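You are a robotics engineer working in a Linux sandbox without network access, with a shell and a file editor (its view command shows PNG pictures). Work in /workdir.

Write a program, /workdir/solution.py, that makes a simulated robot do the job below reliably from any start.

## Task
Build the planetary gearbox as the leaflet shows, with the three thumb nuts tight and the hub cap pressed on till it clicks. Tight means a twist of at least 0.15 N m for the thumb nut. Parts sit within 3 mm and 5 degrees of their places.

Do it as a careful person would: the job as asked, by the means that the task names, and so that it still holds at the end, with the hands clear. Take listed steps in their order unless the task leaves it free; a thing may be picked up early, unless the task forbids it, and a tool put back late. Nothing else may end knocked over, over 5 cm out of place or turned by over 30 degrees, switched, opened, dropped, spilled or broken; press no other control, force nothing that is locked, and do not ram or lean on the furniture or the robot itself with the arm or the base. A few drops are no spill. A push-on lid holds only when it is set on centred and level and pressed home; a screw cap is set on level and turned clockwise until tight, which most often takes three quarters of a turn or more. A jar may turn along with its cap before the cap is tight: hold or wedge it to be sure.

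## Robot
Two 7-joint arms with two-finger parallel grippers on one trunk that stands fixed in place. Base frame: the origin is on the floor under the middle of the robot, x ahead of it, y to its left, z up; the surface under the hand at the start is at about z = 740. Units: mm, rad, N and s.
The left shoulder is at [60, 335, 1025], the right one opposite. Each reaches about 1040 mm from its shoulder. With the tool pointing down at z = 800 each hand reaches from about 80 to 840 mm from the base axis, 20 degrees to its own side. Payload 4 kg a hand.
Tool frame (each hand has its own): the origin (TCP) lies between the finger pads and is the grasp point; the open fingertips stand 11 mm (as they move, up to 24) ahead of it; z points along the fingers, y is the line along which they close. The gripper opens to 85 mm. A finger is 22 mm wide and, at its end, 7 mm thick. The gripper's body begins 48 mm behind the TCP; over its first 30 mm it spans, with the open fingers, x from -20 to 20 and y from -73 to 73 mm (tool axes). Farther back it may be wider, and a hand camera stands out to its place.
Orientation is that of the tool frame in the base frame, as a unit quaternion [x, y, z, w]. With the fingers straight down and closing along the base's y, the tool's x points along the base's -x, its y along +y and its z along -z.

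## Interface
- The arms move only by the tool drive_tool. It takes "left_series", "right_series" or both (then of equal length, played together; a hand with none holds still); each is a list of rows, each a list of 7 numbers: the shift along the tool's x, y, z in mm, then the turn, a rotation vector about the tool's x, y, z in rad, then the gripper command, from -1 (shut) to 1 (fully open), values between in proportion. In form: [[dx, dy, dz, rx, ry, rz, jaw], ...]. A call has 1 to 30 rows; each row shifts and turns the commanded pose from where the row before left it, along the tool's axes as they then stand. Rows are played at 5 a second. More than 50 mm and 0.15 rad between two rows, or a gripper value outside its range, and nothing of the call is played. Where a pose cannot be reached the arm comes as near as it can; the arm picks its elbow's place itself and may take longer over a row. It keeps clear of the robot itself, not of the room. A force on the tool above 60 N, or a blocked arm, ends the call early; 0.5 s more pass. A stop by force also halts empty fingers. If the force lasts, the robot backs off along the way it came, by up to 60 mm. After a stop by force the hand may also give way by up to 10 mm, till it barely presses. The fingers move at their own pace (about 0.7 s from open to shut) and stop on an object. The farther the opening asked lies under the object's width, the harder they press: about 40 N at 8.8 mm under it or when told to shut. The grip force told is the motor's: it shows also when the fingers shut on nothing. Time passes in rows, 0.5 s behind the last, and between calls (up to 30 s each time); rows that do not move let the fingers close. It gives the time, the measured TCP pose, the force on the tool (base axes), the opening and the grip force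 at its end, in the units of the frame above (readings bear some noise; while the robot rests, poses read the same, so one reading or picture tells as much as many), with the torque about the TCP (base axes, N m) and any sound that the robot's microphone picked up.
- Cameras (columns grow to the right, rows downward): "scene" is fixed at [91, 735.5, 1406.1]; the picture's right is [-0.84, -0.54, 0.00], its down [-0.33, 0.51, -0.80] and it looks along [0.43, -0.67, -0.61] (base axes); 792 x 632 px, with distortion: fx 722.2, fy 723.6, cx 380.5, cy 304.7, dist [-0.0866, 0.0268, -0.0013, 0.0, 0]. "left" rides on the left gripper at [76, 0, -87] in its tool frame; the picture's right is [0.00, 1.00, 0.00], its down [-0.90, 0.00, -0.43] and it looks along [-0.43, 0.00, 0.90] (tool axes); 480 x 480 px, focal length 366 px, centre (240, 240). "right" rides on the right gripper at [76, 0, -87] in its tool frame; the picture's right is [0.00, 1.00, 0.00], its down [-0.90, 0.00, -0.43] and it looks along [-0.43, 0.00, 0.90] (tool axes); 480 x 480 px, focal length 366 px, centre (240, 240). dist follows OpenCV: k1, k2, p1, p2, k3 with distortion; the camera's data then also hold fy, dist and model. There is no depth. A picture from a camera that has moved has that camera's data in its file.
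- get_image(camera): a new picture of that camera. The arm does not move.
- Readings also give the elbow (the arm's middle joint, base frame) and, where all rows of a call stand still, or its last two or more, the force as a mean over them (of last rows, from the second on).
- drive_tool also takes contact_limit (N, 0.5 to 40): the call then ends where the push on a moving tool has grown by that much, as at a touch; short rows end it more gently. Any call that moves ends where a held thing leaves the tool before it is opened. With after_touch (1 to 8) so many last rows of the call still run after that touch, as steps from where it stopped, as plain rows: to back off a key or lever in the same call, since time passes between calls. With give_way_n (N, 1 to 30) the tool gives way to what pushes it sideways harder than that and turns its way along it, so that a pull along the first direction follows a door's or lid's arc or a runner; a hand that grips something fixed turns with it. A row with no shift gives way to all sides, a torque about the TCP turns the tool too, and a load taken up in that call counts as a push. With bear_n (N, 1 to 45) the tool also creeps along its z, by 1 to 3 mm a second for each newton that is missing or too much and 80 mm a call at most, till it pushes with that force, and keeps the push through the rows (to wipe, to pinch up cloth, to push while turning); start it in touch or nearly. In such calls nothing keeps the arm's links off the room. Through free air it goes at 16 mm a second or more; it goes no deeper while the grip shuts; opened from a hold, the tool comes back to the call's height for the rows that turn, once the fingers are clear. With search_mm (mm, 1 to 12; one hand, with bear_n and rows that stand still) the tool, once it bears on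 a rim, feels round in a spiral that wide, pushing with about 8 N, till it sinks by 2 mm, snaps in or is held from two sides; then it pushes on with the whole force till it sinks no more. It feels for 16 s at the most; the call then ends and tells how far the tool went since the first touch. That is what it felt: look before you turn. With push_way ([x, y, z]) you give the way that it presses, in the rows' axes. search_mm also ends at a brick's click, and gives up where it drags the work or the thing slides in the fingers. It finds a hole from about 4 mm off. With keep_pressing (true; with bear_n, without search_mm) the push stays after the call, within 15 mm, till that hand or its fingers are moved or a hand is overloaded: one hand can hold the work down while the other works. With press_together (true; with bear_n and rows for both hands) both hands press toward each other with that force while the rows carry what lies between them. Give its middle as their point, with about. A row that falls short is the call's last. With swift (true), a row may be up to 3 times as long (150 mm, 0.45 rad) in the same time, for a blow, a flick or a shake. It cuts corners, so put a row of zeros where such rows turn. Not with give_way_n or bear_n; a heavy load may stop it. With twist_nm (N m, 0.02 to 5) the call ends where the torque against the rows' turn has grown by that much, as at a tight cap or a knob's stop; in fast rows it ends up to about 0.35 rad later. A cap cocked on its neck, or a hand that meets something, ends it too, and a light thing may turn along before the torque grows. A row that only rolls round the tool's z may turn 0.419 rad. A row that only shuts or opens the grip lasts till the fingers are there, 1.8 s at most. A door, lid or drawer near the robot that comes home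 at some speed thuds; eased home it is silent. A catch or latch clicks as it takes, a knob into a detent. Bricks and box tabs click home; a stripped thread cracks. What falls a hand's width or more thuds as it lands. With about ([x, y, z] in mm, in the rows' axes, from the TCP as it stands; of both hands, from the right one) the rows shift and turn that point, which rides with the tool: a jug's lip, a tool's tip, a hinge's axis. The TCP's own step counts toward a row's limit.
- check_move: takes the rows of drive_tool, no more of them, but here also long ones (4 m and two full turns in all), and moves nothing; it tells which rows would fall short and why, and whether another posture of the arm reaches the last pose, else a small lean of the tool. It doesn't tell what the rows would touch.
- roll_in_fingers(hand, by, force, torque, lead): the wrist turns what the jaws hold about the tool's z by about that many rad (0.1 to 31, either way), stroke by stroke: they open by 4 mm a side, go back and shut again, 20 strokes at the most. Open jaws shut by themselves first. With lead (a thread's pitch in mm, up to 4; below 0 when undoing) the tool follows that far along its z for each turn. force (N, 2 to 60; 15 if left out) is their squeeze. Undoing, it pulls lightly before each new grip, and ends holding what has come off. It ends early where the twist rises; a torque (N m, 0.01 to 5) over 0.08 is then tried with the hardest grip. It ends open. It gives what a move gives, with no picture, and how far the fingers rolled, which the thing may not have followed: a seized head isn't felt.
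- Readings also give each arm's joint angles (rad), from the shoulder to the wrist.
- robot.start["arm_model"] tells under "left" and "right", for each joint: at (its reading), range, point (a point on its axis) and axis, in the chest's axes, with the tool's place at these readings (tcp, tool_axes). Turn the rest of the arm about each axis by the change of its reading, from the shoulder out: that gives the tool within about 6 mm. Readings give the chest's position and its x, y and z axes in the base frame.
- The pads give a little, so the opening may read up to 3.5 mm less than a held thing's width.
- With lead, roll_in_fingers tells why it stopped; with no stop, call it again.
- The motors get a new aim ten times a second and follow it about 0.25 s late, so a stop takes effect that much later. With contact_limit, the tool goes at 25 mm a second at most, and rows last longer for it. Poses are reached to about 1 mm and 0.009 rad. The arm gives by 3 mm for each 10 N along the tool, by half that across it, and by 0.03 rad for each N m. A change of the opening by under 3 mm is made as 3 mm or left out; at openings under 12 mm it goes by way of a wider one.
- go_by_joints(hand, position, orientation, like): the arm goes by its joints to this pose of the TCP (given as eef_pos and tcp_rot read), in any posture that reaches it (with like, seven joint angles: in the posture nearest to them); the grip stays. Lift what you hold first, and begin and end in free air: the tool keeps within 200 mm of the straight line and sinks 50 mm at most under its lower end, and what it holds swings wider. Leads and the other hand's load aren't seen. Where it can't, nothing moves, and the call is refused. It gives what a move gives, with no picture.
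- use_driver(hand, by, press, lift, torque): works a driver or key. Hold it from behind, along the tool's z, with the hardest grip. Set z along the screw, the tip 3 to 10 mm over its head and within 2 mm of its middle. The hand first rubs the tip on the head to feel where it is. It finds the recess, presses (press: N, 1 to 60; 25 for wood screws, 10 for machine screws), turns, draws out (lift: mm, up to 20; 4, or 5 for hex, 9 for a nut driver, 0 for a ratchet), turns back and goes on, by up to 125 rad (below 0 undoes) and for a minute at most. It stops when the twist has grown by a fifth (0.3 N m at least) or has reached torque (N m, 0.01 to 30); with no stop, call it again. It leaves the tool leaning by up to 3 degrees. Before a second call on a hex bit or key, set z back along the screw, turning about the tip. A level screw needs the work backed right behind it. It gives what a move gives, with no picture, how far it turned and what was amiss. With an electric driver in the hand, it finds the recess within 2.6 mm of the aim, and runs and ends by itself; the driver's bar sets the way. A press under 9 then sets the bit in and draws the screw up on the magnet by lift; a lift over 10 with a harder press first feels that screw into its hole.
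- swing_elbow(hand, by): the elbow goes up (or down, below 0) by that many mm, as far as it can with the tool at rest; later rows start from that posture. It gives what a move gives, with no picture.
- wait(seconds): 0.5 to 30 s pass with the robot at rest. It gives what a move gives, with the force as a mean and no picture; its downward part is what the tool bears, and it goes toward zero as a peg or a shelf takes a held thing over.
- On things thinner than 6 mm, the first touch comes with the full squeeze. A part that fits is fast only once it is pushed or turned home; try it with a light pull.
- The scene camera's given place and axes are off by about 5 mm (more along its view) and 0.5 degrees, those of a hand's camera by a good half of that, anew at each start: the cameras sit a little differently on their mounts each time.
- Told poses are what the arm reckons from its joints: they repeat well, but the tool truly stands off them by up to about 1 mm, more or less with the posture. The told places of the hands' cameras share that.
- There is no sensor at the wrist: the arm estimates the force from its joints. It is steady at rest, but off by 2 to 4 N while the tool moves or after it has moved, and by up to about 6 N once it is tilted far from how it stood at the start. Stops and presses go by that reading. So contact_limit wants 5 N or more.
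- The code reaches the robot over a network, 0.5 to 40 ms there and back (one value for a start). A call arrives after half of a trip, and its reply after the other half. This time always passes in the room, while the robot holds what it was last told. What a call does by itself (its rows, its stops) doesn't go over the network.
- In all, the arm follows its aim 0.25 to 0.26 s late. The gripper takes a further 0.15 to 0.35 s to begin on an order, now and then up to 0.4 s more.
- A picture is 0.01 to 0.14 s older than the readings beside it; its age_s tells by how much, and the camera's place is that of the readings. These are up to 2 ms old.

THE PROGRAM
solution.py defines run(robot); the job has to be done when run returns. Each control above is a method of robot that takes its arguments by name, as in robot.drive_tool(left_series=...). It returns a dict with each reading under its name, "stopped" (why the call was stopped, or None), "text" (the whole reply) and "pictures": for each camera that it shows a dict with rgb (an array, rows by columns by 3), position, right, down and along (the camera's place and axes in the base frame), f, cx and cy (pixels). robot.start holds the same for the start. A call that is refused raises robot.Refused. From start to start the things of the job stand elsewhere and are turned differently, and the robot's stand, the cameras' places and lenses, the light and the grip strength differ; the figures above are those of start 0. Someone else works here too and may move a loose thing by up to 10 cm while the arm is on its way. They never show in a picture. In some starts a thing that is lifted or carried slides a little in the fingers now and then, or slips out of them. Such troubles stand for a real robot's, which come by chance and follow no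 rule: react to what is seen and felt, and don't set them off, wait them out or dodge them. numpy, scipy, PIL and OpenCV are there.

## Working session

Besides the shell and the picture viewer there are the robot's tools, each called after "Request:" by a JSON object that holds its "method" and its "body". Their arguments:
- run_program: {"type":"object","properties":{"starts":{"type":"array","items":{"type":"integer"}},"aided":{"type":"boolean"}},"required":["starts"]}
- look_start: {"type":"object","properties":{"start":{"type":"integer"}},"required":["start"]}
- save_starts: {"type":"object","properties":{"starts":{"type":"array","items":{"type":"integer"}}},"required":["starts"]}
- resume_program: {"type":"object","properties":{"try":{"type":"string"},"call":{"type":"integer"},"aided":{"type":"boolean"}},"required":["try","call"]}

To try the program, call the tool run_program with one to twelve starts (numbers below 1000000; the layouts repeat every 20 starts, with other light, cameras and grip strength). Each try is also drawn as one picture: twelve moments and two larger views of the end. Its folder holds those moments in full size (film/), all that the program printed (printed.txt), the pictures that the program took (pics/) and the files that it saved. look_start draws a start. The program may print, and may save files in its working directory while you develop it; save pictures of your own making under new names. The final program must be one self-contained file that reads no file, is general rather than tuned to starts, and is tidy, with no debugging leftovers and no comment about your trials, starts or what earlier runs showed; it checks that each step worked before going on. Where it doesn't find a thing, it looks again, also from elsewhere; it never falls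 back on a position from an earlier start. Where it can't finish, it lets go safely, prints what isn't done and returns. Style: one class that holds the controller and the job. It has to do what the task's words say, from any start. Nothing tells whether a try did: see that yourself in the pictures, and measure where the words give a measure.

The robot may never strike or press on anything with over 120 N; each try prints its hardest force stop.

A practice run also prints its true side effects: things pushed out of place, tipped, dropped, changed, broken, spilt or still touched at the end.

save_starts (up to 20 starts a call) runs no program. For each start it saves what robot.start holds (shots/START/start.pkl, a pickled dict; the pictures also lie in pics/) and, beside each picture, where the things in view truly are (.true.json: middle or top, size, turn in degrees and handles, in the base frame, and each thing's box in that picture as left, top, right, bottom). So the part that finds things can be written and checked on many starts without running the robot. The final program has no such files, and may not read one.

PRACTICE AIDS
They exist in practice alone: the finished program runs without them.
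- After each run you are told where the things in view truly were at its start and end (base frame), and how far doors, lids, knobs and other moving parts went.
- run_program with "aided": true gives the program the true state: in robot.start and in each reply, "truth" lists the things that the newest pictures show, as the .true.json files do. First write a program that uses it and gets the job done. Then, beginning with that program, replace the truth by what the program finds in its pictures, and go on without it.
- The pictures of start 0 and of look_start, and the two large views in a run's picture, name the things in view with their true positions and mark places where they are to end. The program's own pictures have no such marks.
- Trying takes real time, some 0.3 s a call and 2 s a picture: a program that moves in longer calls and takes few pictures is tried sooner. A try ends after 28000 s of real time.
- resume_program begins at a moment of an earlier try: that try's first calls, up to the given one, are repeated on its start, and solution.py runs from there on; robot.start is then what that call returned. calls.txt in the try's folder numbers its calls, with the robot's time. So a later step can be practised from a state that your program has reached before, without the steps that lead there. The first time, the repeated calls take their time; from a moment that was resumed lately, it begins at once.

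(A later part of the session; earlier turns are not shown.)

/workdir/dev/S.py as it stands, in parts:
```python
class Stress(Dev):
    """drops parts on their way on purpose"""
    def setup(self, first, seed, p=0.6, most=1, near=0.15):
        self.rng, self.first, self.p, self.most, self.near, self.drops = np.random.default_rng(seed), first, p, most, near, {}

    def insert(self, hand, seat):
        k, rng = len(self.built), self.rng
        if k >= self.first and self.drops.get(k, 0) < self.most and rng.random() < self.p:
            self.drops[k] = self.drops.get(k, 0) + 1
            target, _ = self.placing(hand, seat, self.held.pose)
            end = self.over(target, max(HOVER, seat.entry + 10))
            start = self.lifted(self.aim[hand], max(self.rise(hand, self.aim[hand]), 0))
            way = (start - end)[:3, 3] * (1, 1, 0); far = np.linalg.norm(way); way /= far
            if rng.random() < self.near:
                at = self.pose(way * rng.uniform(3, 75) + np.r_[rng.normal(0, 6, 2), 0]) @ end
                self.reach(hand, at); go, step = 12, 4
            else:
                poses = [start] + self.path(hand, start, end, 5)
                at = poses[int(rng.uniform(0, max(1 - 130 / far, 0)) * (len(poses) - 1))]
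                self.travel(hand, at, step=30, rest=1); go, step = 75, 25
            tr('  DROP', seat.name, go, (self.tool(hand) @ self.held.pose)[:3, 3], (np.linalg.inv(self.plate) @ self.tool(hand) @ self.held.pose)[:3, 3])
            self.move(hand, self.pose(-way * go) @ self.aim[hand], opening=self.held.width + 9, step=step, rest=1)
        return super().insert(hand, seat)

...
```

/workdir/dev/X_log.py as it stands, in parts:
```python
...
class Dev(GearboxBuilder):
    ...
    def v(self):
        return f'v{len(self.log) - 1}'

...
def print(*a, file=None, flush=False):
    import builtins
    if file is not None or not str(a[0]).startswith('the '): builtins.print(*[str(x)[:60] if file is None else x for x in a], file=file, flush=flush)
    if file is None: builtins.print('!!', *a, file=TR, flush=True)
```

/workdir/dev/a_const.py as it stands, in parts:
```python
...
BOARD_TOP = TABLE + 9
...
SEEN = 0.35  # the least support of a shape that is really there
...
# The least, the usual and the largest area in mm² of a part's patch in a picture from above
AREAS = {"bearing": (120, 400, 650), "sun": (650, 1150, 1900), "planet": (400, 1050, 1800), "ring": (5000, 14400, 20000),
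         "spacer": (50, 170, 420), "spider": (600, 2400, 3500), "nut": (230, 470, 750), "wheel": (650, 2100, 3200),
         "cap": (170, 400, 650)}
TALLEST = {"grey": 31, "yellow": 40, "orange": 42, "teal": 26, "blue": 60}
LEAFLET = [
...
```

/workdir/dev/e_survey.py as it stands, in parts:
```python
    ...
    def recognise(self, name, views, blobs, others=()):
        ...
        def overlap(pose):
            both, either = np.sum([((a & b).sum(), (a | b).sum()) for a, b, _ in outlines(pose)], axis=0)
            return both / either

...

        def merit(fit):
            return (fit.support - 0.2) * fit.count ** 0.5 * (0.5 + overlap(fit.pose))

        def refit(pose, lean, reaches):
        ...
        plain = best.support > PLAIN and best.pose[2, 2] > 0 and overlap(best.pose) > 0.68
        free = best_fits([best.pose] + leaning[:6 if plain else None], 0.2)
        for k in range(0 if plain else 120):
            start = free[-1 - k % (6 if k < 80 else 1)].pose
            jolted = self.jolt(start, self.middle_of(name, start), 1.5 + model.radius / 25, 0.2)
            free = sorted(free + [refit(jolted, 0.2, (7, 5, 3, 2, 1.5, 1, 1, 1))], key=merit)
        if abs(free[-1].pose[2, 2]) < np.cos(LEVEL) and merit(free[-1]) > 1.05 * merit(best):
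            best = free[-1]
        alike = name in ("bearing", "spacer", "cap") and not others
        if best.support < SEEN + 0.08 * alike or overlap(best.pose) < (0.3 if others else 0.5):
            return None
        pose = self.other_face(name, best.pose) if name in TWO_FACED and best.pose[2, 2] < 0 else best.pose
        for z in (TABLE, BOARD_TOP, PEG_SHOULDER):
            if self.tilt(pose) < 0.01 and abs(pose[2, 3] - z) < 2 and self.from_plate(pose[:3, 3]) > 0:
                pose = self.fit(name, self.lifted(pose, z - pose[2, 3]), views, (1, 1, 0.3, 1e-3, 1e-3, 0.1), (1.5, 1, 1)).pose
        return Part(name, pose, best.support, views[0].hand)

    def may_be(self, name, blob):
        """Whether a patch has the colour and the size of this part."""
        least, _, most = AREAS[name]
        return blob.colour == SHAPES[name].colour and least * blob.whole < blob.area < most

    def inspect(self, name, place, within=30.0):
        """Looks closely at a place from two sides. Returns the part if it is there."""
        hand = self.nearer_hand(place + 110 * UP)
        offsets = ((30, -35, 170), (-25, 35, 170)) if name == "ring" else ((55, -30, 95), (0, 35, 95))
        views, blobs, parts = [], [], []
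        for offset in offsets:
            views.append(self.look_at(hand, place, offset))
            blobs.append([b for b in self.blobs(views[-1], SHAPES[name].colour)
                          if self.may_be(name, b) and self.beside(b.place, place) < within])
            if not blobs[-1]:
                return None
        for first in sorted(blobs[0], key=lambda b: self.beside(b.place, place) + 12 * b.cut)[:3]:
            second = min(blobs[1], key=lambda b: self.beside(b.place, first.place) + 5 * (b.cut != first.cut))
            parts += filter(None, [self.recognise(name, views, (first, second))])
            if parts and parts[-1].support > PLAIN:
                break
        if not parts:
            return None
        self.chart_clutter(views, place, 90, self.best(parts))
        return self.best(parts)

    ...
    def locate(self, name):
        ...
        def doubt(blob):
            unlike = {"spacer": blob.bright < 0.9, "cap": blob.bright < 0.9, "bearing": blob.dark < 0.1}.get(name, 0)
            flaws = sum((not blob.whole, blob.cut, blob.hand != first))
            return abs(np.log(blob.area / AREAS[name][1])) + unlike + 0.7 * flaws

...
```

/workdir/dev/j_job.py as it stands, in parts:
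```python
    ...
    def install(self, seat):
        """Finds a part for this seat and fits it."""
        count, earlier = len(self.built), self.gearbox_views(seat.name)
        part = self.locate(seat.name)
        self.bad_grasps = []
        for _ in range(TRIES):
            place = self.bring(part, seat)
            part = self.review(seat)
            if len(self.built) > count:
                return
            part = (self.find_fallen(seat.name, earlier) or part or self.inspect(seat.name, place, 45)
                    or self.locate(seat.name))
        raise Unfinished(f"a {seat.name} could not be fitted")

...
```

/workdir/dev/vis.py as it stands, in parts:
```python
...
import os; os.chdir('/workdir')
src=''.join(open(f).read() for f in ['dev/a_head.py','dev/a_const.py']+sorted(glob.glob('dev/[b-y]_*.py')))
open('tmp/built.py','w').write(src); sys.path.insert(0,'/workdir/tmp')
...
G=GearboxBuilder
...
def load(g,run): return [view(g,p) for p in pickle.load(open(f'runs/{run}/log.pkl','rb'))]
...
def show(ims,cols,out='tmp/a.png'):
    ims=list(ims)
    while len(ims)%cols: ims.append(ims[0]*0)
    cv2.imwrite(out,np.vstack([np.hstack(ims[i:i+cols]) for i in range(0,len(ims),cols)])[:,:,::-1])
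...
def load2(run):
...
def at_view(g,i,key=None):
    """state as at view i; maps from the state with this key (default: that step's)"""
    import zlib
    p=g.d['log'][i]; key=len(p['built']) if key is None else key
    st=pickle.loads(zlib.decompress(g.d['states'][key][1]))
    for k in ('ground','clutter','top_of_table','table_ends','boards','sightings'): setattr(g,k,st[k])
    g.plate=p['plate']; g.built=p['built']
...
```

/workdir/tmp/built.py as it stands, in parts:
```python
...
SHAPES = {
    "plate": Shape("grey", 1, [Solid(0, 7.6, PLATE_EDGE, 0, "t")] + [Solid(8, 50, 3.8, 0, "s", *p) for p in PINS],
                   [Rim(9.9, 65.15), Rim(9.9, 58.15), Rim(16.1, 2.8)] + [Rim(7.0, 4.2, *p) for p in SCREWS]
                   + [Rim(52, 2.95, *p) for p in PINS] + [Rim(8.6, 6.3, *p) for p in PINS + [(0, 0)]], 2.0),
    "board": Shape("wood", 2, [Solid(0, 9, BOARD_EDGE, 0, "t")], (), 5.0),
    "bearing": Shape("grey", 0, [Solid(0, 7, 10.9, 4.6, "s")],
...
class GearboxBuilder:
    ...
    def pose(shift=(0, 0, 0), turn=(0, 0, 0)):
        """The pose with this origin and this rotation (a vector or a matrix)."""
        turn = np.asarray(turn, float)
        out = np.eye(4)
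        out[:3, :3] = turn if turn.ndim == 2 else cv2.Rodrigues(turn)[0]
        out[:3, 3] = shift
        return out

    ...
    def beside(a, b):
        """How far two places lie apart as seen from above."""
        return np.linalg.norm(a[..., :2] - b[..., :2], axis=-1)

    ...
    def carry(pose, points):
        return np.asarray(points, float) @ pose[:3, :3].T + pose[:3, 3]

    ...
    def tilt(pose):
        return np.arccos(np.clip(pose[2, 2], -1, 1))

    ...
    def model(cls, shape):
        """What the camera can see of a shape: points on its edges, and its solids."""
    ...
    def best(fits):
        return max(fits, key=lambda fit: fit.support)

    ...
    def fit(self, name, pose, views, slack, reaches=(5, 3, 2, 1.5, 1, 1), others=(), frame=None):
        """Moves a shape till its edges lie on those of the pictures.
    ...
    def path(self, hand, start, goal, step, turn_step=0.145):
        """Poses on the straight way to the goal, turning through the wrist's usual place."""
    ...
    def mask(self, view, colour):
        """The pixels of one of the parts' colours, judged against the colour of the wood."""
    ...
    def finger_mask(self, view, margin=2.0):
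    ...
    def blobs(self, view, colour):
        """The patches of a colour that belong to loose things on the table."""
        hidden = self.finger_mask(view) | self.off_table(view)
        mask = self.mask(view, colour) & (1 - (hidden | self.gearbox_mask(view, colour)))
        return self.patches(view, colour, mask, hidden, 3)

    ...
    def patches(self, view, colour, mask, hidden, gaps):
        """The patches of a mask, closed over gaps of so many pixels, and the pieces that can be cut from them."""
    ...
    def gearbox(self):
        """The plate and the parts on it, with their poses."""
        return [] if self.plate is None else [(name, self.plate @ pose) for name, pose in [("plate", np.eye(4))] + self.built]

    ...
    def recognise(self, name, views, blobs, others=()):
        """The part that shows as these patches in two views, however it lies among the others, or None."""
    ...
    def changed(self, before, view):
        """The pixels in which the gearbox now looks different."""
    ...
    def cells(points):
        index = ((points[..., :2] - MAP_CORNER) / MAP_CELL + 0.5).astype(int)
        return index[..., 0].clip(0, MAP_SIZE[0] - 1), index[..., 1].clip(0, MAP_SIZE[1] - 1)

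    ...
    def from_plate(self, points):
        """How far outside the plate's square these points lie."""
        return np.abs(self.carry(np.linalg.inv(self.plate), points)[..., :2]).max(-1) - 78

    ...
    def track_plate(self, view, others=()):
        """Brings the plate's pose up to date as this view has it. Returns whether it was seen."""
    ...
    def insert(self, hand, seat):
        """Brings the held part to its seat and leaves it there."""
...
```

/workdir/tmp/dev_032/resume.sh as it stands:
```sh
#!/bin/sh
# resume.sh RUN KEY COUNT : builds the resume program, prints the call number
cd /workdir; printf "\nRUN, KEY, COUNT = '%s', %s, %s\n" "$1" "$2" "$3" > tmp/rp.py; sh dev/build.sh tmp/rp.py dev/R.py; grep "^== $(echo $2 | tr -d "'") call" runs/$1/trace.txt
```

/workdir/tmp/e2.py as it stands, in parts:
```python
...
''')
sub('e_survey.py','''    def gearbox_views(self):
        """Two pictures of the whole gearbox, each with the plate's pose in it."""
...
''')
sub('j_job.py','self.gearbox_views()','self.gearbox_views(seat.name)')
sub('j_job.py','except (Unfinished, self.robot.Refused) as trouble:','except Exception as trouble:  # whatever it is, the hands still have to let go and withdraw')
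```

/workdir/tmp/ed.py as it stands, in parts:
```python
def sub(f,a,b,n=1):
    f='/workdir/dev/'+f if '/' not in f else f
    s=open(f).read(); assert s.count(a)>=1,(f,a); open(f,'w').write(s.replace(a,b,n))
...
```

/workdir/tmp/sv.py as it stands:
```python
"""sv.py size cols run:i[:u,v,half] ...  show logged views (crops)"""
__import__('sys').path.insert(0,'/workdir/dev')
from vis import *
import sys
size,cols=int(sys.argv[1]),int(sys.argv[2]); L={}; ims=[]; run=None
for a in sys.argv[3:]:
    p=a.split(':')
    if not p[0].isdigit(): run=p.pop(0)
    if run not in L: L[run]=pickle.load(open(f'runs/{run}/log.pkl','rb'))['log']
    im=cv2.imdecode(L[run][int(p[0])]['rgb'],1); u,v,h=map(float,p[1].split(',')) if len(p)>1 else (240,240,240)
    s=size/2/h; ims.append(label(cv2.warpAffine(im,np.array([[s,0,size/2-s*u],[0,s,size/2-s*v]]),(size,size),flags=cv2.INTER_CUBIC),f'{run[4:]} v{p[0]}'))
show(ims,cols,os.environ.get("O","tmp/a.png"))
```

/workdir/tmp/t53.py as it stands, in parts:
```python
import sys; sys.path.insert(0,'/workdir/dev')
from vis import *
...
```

```bash
cd /workdir && cat > tmp/t55.py <<'EOF'
import sys; sys.path.insert(0,'/workdir/dev')
from vis import *
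run,name,a,b=sys.argv[1],sys.argv[2],int(sys.argv[3]),int(sys.argv[4])
g,V=load2(run); ims=[]; views=[]; blobs=[]; colour=SHAPES[name].colour
for k in range(2):
    before,view=V[a+k],V[b+k]
    at_view(g,a+k); g.track_plate(before); before.plate=g.plate
    at_view(g,b+k); g.track_plate(view); view.plate=g.plate
    hidden=g.finger_mask(view,4); mask=g.changed(before,view)&g.mask(view,colour)&(1-hidden)
    found=[x for x in g.patches(view,colour,mask,hidden,7) if g.from_plate(x.place)<30]
    print([(x.place.round().tolist(),round(x.area),x.cut) for x in found])
    im=view.rgb.copy(); im[mask>0]=(255,0,255); ims+=[before.rgb,view.rgb,im]
    views.append(view); blobs.append(max(found,key=lambda b:b.area))
p=g.recognise(name,views,blobs,g.gearbox()); print(p and (p.pose[:3,3],p.support))
show(ims,3)
EOF
python3 - <<'EOF'
import pickle
L=pickle.load(open('/workdir/runs/034_start27/log.pkl','rb'))['log']
print([(i,L[i]['tag'][2]) for i in range(134,152)])
EOF
python3 tmp/t55.py 034_start27 spacer 138 149
```

```text
[(134, 'insert'), (135, 'insert'), (136, 'view_seat'), (137, 'gearbox_views'), (138, 'gearbox_views'), (139, 'inspect'), (140, 'inspect'), (141, 'from_above'), (142, 'from_above'), (143, 'from_above'), (144, 'from_above'), (145, 'inspect'), (146, 'inspect'), (147, 'pick'), (148, 'view_seat'), (149, 'find_fallen'), (150, 'find_fallen'), (151, 'inspect')]
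[([424.0, 147.0, 756.0], 83, False), ([419.0, 107.0, 756.0], 51, False), ([477.0, 184.0, 756.0], 141, False), ([416.0, 95.0, 756.0], 8, False), ([460.0, 127.0, 756.0], 224, False), ([480.0, 137.0, 756.0], 21, False), ([491.0, 136.0, 756.0], 24, False), ([420.0, 23.0, 756.0], 100, False), ([449.0, 84.0, 756.0], 1020, False), ([452.0, 92.0, 756.0], 341, True), ([449.0, 71.0, 756.0], 480, True), ([470.0, 53.0, 756.0], 21, False), ([487.0, 62.0, 756.0], 6, False), ([469.0, 33.0, 756.0], 6, False), ([483.0, 46.0, 756.0], 6, False), ([487.0, 53.0, 756.0], 24, False), ([509.0, 114.0, 756.0], 1152, False), ([504.0, 116.0, 756.0], 920, True), ([477.0, 35.0, 756.0], 29, False), ([521.0, 88.0, 756.0], 161, False), ([539.0, 71.0, 756.0], 15, False), ([506.0, 21.0, 756.0], 29, False), ([515.0, 51.0, 756.0], 870, False), ([518.0, 55.0, 756.0], 470, True), ([503.0, 39.0, 756.0], 290, True), ([540.0, 80.0, 756.0], 4085, False), ([538.0, 129.0, 756.0], 2498, True)]
[([547.0, 143.0, 756.0], 44, False), ([548.0, 119.0, 756.0], 10, False), ([556.0, 97.0, 756.0], 26, False), ([480.0, 179.0, 756.0], 5, False), ([475.0, 180.0, 756.0], 16, False), ([557.0, 83.0, 756.0], 47, False), ([554.0, 68.0, 756.0], 8, False), ([483.0, 155.0, 756.0], 7, False), ([551.0, 61.0, 756.0], 10, False), ([533.0, 88.0, 756.0], 153, False), ([509.0, 122.0, 756.0], 713, False), ([493.0, 132.0, 756.0], 275, True), ([522.0, 107.0, 756.0], 229, True), ([517.0, 123.0, 756.0], 209, True), ([491.0, 106.0, 756.0], 22, False), ([473.0, 123.0, 756.0], 134, False), ([469.0, 55.0, 756.0], 151, False), ([452.0, 64.0, 756.0], 9, False), ([503.0, 50.0, 756.0], 896, False), ([513.0, 61.0, 756.0], 475, True), ([484.0, 38.0, 756.0], 247, True), ([446.0, 94.0, 756.0], 564, False), ([445.0, 110.0, 756.0], 169, True), ([436.0, 88.0, 756.0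], 216, True), ([461.0, 86.0, 756.0], 179, True), ([437.0, 64.0, 756.0], 27, False), ([453.0, 40.0, 756.0], 4, False), ([445.0, 53.0, 756.0], 73, False), ([424.0, 65.0, 756.0], 5, False), ([442.0, 65.0, 756.0], 4838, False), ([461.0, 22.0, 756.0], 2273, True), ([426.0, 132.0, 756.0], 1889, True)]
None
```

```bash
cd /workdir && python3 tmp/t55.py 034_start27 spacer 137 149 | cut -c1-600
```

```text
[([478.0, 184.0, 756.0], 129, False), ([551.0, 18.0, 756.0], 5, False)]
[([480.0, 179.0, 756.0], 5, False), ([475.0, 179.0, 756.0], 11, False)]
None
```

View /workdir/tmp/a.png

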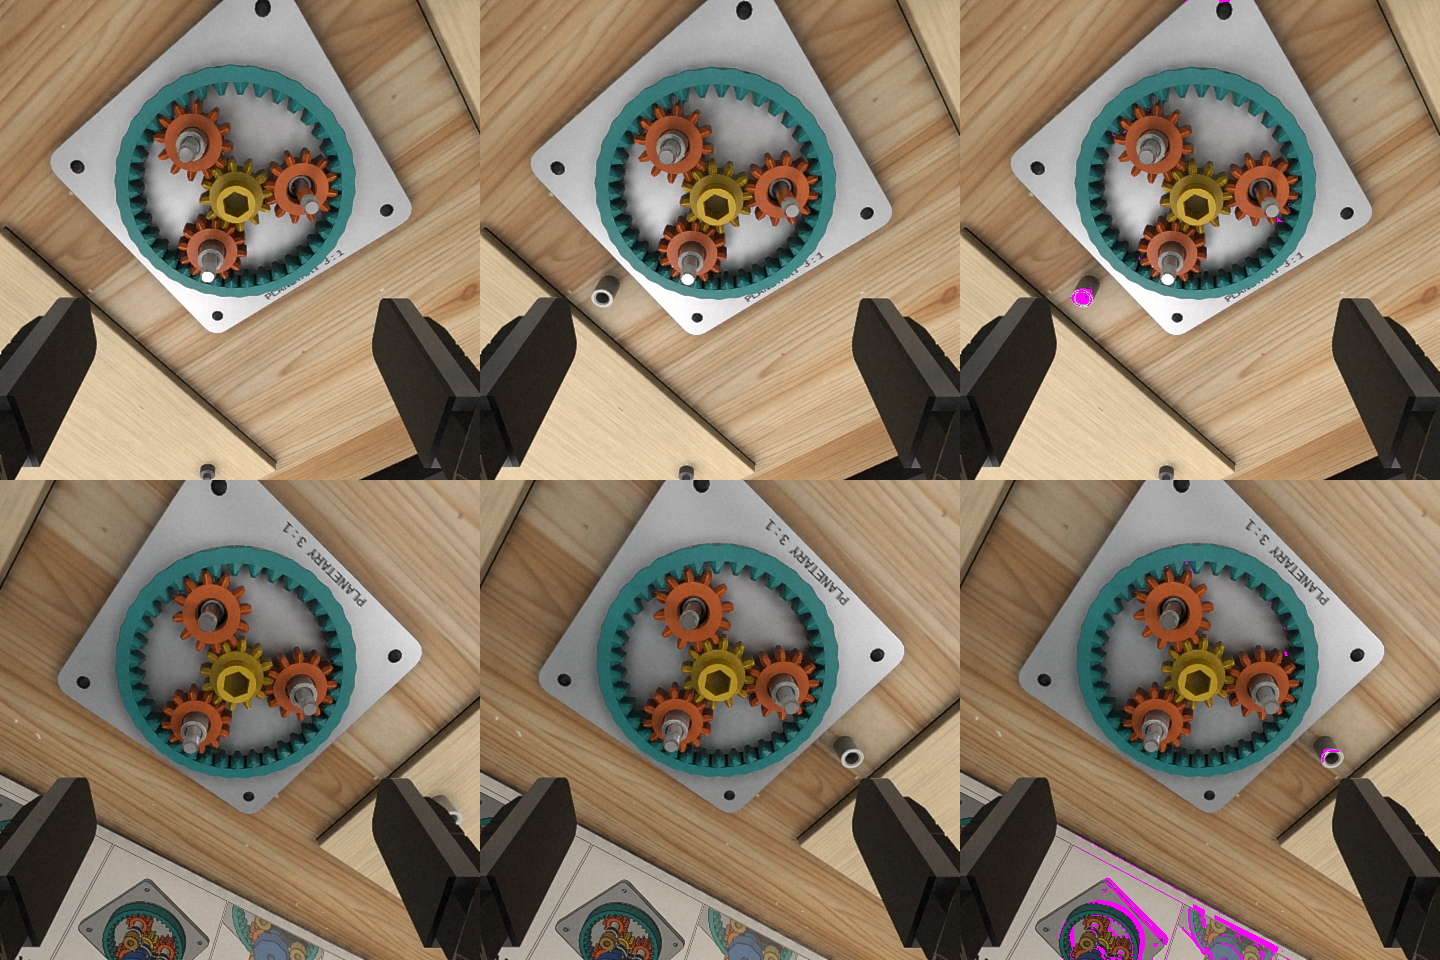

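```bash
cd /workdir && PYTHONPATH=tmp python3 - <<'EOF'
from ed import *
sub('a_const.py','"bearing": (120, 400, 650)','"bearing": (60, 400, 650)')
sub('a_const.py','TALLEST = {','BRIGHT = ("spacer", "cap")  # lighter than the wood, which the pegs of the boards are not\nTALLEST = {')
sub('e_survey.py','''                          if self.may_be(name, b) and self.beside(b.place, place) < within])''',
'''                          if self.may_be(name, b) and self.beside(b.place, place) < within
                          and (name not in BRIGHT or b.bright > 1.05)])''')
sub('e_survey.py','''            unlike = {"spacer": blob.bright < 0.9, "cap": blob.bright < 0.9, "bearing": blob.dark < 0.1}.get(name, 0)''',
'''            unlike = blob.bright < 0.9 if name in BRIGHT else name == "bearing" and blob.dark < 0.1''')
sub('e_survey.py','''        if best.support < SEEN + 0.08 * alike or overlap(best.pose) < (0.3 if others else 0.5):
            return None
''','''        hull = self.carry(best.pose, np.vstack(model.hulls))
        sunk = hull[:, 2].min() < min(self.ground[self.cells(hull)].min(), BOARD_TOP) - 5
        if sunk or best.support < SEEN + 0.08 * alike or overlap(best.pose) < (0.3 if others else 0.4):
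            return None
''')
sub('j_job.py','self.inspect(seat.name, place, 45)','self.inspect(seat.name, place, 70)')
sub('S.py','p=0.6, most=1, near=0.15','p=0.75, most=1, near=0.15')
sub('S.py','if rng.random() < self.near:',"if rng.random() < self.near and seat.name not in ('spacer', 'nut', 'cap'):")
EOF
grep -n "thud" runs/03[34]*/trace.txt | head -5; grep -c "pick v.* False" runs/033*/trace.txt runs/028*/trace.txt
cat > tmp/t56.py <<'EOF'
import sys; sys.path.insert(0,'/workdir/dev')
from vis import *
import re,glob
# how deep do accepted parts sink?
for run in sorted(glob.glob('runs/03[34]_*')+glob.glob('runs/028_*')+glob.glob('runs/027_*')):
    name=None
    for line in open(f'{run}/trace.txt'):
        if line.strip() in SHAPES: name=line.strip()
        m=re.match(r'  inspect v(\d+) \[(.*?)\] \[(.*?)\] tilt (\d+) s(.*)',line)
        if m:
            z=float(m[3].split()[2]); t=np.radians(int(m[4])); mod=G.model(SHAPES[name]); H=np.vstack(mod.hulls)
            low=z+min((H[:,2]*np.cos(t)-np.hypot(H[:,0],H[:,1])*np.sin(t)))
            if low<738 or 742.5<low<746.5: print(run[5:],m[1],name,m[4],m[5],round(low,1))
EOF
python3 tmp/t56.py | awk '{printf "%s; ", $0}'
```

```text
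runs/033_start0/trace.txt:0
runs/033_start25/trace.txt:0
runs/033_start27/trace.txt:0
runs/033_start31/trace.txt:0
runs/033_start34/trace.txt:1
runs/033_start35/trace.txt:0
runs/033_start6/trace.txt:1
runs/033_start9/trace.txt:0
runs/028_start22/trace.txt:1
runs/028_start24/trace.txt:0
runs/028_start30/trace.txt:0
runs/028_start36/trace.txt:0
runs/028_start38/trace.txt:0
runs/028_start39/trace.txt:0
027_start14 94 planet 0 0.45 742.5; 033_start34 54 sun 158 0.41 733.2; 034_start27 153 spacer 20 0.49 734.2; 034_start27 159 spacer 21 0.49 734.5; 034_start27 165 spacer 20 0.48 733.4; 034_start27 171 spacer 21 0.49 734.5; 034_start27 177 spacer 21 0.49 734.7; 034_start27 183 spacer 20 0.48 733.8; 034_start27 189 spacer 21 0.49 733.8; 034_start27 195 spacer 9 0.46 735.8; 034_start41 185 spacer 14 0.50 735.5; 034_start41 190 spacer 30 0.49 732.4; 034_start41 195 spacer 22 0.50 733.7; 034_start43 150 spacer 8 0.50 736.3; 034_start53 191 spacer 21 0.48 734.2; 
```

```bash
cd /workdir && for r in 033_start34 033_start6 028_start22; do echo "## $r"; grep -B3 -A6 "pick v.* False" runs/$r/trace.txt | cut -c1-160; done; python3 tmp/sv.py 400 4 033_start34:53:180,200,110 033_start34:54:260,300,110 033_start34:55 033_start34:59
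```

```text
## 033_start34
sun
  inspect v54 [612. 374. 756.] [613.27 375.09 760.12] tilt 158 s0.41
  plan left SHIFT cost 71.4/50.9 open 33 turn [ 26.  13. -34.] in tool [-10.62   0.     5.85] to [333.24 112.07 760.69] r[  27.1 -101.2   90.7] turn [-57.   7. 
  pick v55 False w 32.6 grip 0.0
  review v56 ABSENT [-0.12 -0.01  7.05] tilt 0.7 s0.10 []
  fallen v57 None 2s
  inspect v59 [608. 375. 749.] [608.22 375.27 747.81] tilt 23 s0.54
  plan left SHIFT cost 7.9/0.7 open 33 turn [ 1. 15. 59.] in tool [-13.05  -0.    39.27] to [350.  80. 740.] r[  0.   0. -60.] turn [-11.   5. -45.] 10s
  pick v60 True w 20.1 grip 38.0
  review v61 ABSENT [-0.07  0.32 11.88] tilt 0.5 s0.11 []
## 033_start6
sun
  inspect v61 [442. 343. 756.] [440.69 344.09 749.02] tilt 0 s0.47
  plan left seats cost 0.9/0.3 open 33 turn [-0. -0. 52.] in tool [ 0.  -0.  39.7] 
  pick v62 False w 32.7 grip 0.1
  review v63 ABSENT [-0.18 -0.03 12.03] tilt 0.1 s0.12 []
  fallen v64 None 2s
  inspect v65 [441. 344. 762.] None
  survey left v69 37
  inspect v71 [378. 352. 756.] [377.27 352.34 749.03] tilt 0 s0.47
  plan left seats cost 2.7/2.1 open 33 turn [ -0.  -0. -28.] in tool [-0.  -0.  39.7] 
## 028_start22
cap
  inspect v239 [ 352. -435.  756.] [ 350.28 -435.43  740.08] tilt 0 s0.63
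  plan right seats cost 7.7/7.7 open 35 turn [ -0.  -0. -90.] in tool [ 0.   -0.   30.62] 
  pick v240 False w 35.7 grip 0.1
  review v241 ABSENT [-0.01 -0.07  4.32] tilt 0.4 s0.09 [1, 13, 15, 13]
  fallen v242 None 2s
  inspect v243 [ 350. -435.  748.] None
  inspect v244 [ 475. -465.  756.] None
  survey right v248 31
  inspect v250 [ 335. -376.  756.] [ 335.26 -381.87  741.89] tilt 32 s0.72
```

```bash
cd /workdir && PYTHONPATH=tmp python3 - <<'EOF'
from ed import *
sub('e_survey.py','''        def merit(fit):
            return (fit.support - 0.2) * fit.count ** 0.5 * (0.5 + overlap(fit.pose))
''','''        def sunk(pose):
            hull = self.carry(pose, np.vstack(model.hulls))
            return min(self.ground[self.cells(hull)].min(), BOARD_TOP) - hull[:, 2].min()

        def merit(fit):
            return (fit.support - 0.2) * fit.count ** 0.5 * (0.5 + overlap(fit.pose)) / max(sunk(fit.pose) / 3, 1)
''')
sub('e_survey.py','''        hull = self.carry(best.pose, np.vstack(model.hulls))
        sunk = hull[:, 2].min() < min(self.ground[self.cells(hull)].min(), BOARD_TOP) - 5
        if sunk or best.support < SEEN + 0.08 * alike or overlap(best.pose) < (0.3 if others else 0.4):''',
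'''        if best.support < SEEN + 0.08 * alike or overlap(best.pose) < (0.3 if others else 0.4) or sunk(best.pose) > 5:''')
EOF
cat > tmp/t57.py <<'EOF'
import sys; sys.path.insert(0,'/workdir/dev')
from vis import *
import re,glob,time
# replay inspections (two-view ones) with the present code; print those that differ
runs=sorted(sum((glob.glob('runs/'+p) for p in sys.argv[1:]),[])); n=0
for run in runs:
    run=run[5:]; g,V=load2(run); name=None; log=g.d['log']; seen=set()
    g.chart_clutter=lambda *a:None; g.nearer_hand=lambda p:'left'
    for line in open(f'runs/{run}/trace.txt'):
        if line.strip() in SHAPES: name=line.strip()
        m=re.match(r'  inspect v(\d+) \[(.*?)\] (None|\[(.*?)\] tilt (\d+) s(.*))',line)
        if not m: continue
        i=int(m[1]); place=np.array(m[2].split(),float); two=i-1 not in seen and log[i-1]['tag'][2]=='inspect'; seen.add(i)
        if not two or (m[3]!='None' and int(m[5])<3 and float(m[6])>.52): continue
        at_view(g,i); it=iter([V[i-1],V[i]]); g.look_at=lambda *a:next(it)
        p=g.inspect(name,place,30 if m[3]=='None' else 50); n+=1
        old=None if m[3]=='None' else np.array(m[4].split(),float)
        if (p is None)!=(old is None) or p and (np.linalg.norm(p.pose[:3,3]-old)>2.5 or abs(np.degrees(g.tilt(p.pose))-int(m[5]))>6):
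            print(run,i,name,'old',m[3],'new',p and f'{p.pose[:3,3]} tilt {np.degrees(g.tilt(p.pose)):.0f} s{p.support:.2f}',flush=True)
print(n)
EOF
(timeout 560 python3 tmp/t57.py '033_*' '028_*' > tmp/o1.txt 2>&1 &) ; timeout 560 python3 tmp/t57.py '034_*' > tmp/o2.txt 2>&1; sleep 15; cat tmp/o1.txt tmp/o2.txt | cut -c1-170
```

```text
033_start27 146 bearing old None new [687.07 -25.41 752.78] tilt 73 s0.46
034_start27 153 spacer old [302.35 385.21 736.59] tilt 20 s0.49 new None
034_start27 159 spacer old [302.26 385.28 736.92] tilt 21 s0.49 new None
034_start27 165 spacer old [302.28 385.45 735.7 ] tilt 20 s0.48 new None
034_start27 171 spacer old [302.34 385.32 736.92] tilt 21 s0.49 new None
034_start27 177 spacer old [302.4  385.48 737.12] tilt 21 s0.49 new None
034_start27 183 spacer old [302.26 385.23 736.11] tilt 20 s0.48 new None
034_start27 189 spacer old [302.28 385.38 736.21] tilt 21 s0.49 new None
034_start27 195 spacer old [306.93 380.2  736.9 ] tilt 9 s0.46 new None
034_start27 201 spacer old [338.2  189.46 756.92] tilt 18 s0.46 new None
034_start27 207 spacer old [338.54 190.65 756.74] tilt 21 s0.48 new None
034_start41 185 spacer old [459.13 382.9  737.2 ] tilt 14 s0.50 new None
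034_start41 190 spacer old [438.55 378.68 735.87] tilt 30 s0.49 new None
034_start41 195 spacer old [442.52 377.96 736.23] tilt 22 s0.50 new None
034_start41 201 spacer old [444.74 262.37 741.  ] tilt 20 s0.48 new None
034_start43 150 spacer old [437.58 276.04 737.22] tilt 8 s0.50 new None
034_start48 113 bearing old None new [ 696.83 -157.28  761.29] tilt 81 s0.47
034_start53 191 spacer old [301.4  335.87 736.66] tilt 21 s0.48 new None
92
```

```bash
cd /workdir && cat tmp/o1.txt | cut -c1-170; PYTHONPATH=tmp python3 - <<'EOF'
from ed import *
sub('e_survey.py','''        alike = name in ("bearing", "spacer", "cap") and not others
        if best.support < SEEN + 0.08 * alike or overlap(best.pose) < (0.3 if others else 0.4) or sunk(best.pose) > 5:''',
'''        least_support, least_overlap = (SEEN, 0.3) if others else (MISTAKABLE.get(name, SEEN), 0.4)
        if best.support < least_support or overlap(best.pose) < least_overlap or sunk(best.pose) > 5:''')
sub('a_const.py','BRIGHT = (','MISTAKABLE = {"bearing": 0.5, "spacer": 0.43, "cap": 0.43}  # the support that tells them from other grey things\nBRIGHT = (')
EOF
sh dev/resume.sh 034_start48 3 1
```

```text
033_start27 146 bearing old None new [687.07 -25.41 752.78] tilt 73 s0.46
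== 3 call 229 t317 real 301
```

Request:
{"method": "resume_program", "body": {"try": "034_start48", "call": 229}}

```text
start 48: the program ran to its end; ended at 520 s after 137 calls; force stops 0; side effects: none; picture: runs/035_start48/film.png
truly, at the start (base frame, mm): gearbox plate middle [531.0, 33.0, 766.0], turned -108.0 degrees; ball bearing middle [355.0, 390.0, 758.0], turned -90.0 degrees; ball bearing middle [355.0, 330.0, 758.0], turned -90.0 degrees; ball bearing middle [355.0, 270.0, 758.0], turned -90.0 degrees; ball bearing middle [355.0, 210.0, 758.0], turned -90.0 degrees; planet gear middle [415.0, 453.0, 752.0], turned 91.0 degrees; gear spacer middle [327.0, 453.0, 749.0], turned 152.0 degrees; planet gear middle [425.0, 300.0, 756.0], turned -79.0 degrees; gear spacer middle [292.0, 301.0, 747.0], turned -90.0 degrees; planet gear middle [377.0, 68.0, 747.0], turned 108.0 degrees; gear spacer middle [499.0, 259.0, 758.0], turned 139.0 degrees; sun gear middle [598.0, 438.0, 759.0], turned -38.0 degrees; ring gear middle [530.0, -154.0, 756.0], turned -6.0 degrees; spider plate middle [549.0, -307.0, 758.0], turned -70.0 degrees; hand wheel middle [425.0, -397.0, 763.0], turned 94.0 degrees; thumb nut middle [305.0, -184.0, 749.0], turned -107.0 degrees
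truly, at the end (base frame, mm): gearbox plate middle [531.0, 33.0, 766.0], turned -108.0 degrees; ball bearing middle [505.0, 9.0, 753.0], turned 45.0 degrees; ball bearing middle [566.0, 22.0, 753.0], turned -24.0 degrees; ball bearing middle [524.0, 68.0, 753.0], turned -128.0 degrees; ball bearing middle [531.0, 33.0, 753.0], turned -22.0 degrees; planet gear middle [415.0, 453.0, 752.0], turned 91.0 degrees; gear spacer middle [327.0, 453.0, 749.0], turned 152.0 degrees; planet gear middle [425.0, 300.0, 756.0], turned -79.0 degrees; gear spacer middle [292.0, 301.0, 747.0], turned -90.0 degrees; planet gear middle [377.0, 68.0, 747.0], turned 108.0 degrees; gear spacer middle [499.0, 259.0, 758.0], turned 139.0 degrees; sun gear middle [598.0, 438.0, 759.0], turned -38.0 degrees; ring gear middle [530.0, -154.0, 756.0], turned -6.0 degrees; spider plate middle [549.0, -307.0, 758.0], turned -70.0 degrees; hand wheel middle [425.0, -397.0, 763.0], turned 94.0 degrees; thumb nut middle [305.0, -184.0, 749.0], turned -107.0 degrees
```

```bash
cd /workdir && cat tmp/o1.txt | cut -c1-170; cut -c1-170 runs/035*/trace.txt | head -40
```

```text
033_start27 146 bearing old None new [687.07 -25.41 752.78] tilt 73 s0.46
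033_start34 54 sun old [613.27 375.09 760.12] tilt 158 s0.41 new [607.78 375.18 747.45] tilt 24 s0.57
== 3 call 230 t318 real 1
bearing
  inspect v3 [500. 260. 756.] None
  inspect v5 [327. 453. 756.] None
  inspect v7 [356. 210. 756.] None
  inspect v9 [356. 270. 756.] None
  survey left v13 44
  inspect v15 [500. 260. 756.] None
  inspect v17 [327. 453. 756.] None
  inspect v19 [355. 210. 756.] None
  inspect v21 [355. 270. 756.] None
  inspect v23 [295. 299. 756.] None
  survey right v27 47
  inspect v29 [ 350. -315.  756.] None
  inspect v31 [ 281. -335.  756.] None
  inspect v32 [ 425. -325.  756.] None
  inspect v33 [705. 265. 756.] None
  inspect v35 [355. 330. 756.] None
  inspect v36 [ 425. -307.  756.] None
  inspect v38 [355. 390. 756.] None
  inspect v40 [355. 210. 756.] None
  inspect v42 [312.  98. 756.] [311.53  94.12 751.52] tilt 90 s0.60
  plan left SHIFT cost 19.0/11.0 open 29 turn [ 33.  -2. -15.] in tool [-7.94 -0.   25.03] to [430. 120. 740.] r[  -0.   -0. -150.] turn [-57.   0.  -0.] 6s
  pick v43 True w 22.0 grip 32.7
  review v44 ABSENT [ 0.05 -0.17 -0.14] tilt 0.2 s0.12 []
  fallen v45 None 2s
  inspect v47 [430. 120. 744.] [429.14 119.53 740.03] tilt 0 s0.83
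  plan left seats cost 0.7/0.1 open 35 turn [ 0. -0. -0.] in tool [-0.   -0.   25.62] 
  pick v48 True w 22.0 grip 33.0
  held v49 shift [-0.03 -0.08 -0.04] turn [-0.  -0.   0.8] s0.62 
  lower gap 0.3 [0.2 0.7] [-0.    0.11] turn [  0.   0. -48.]
  held v50 shift [-0.07  0.   -0.01] turn [-0.   0.   0.5] s0.62 
  review v51 SEATED [0.07 0.14 0.07] tilt 0.7 s0.55 []
step 3 True
== end call 366 t520 real 176
```

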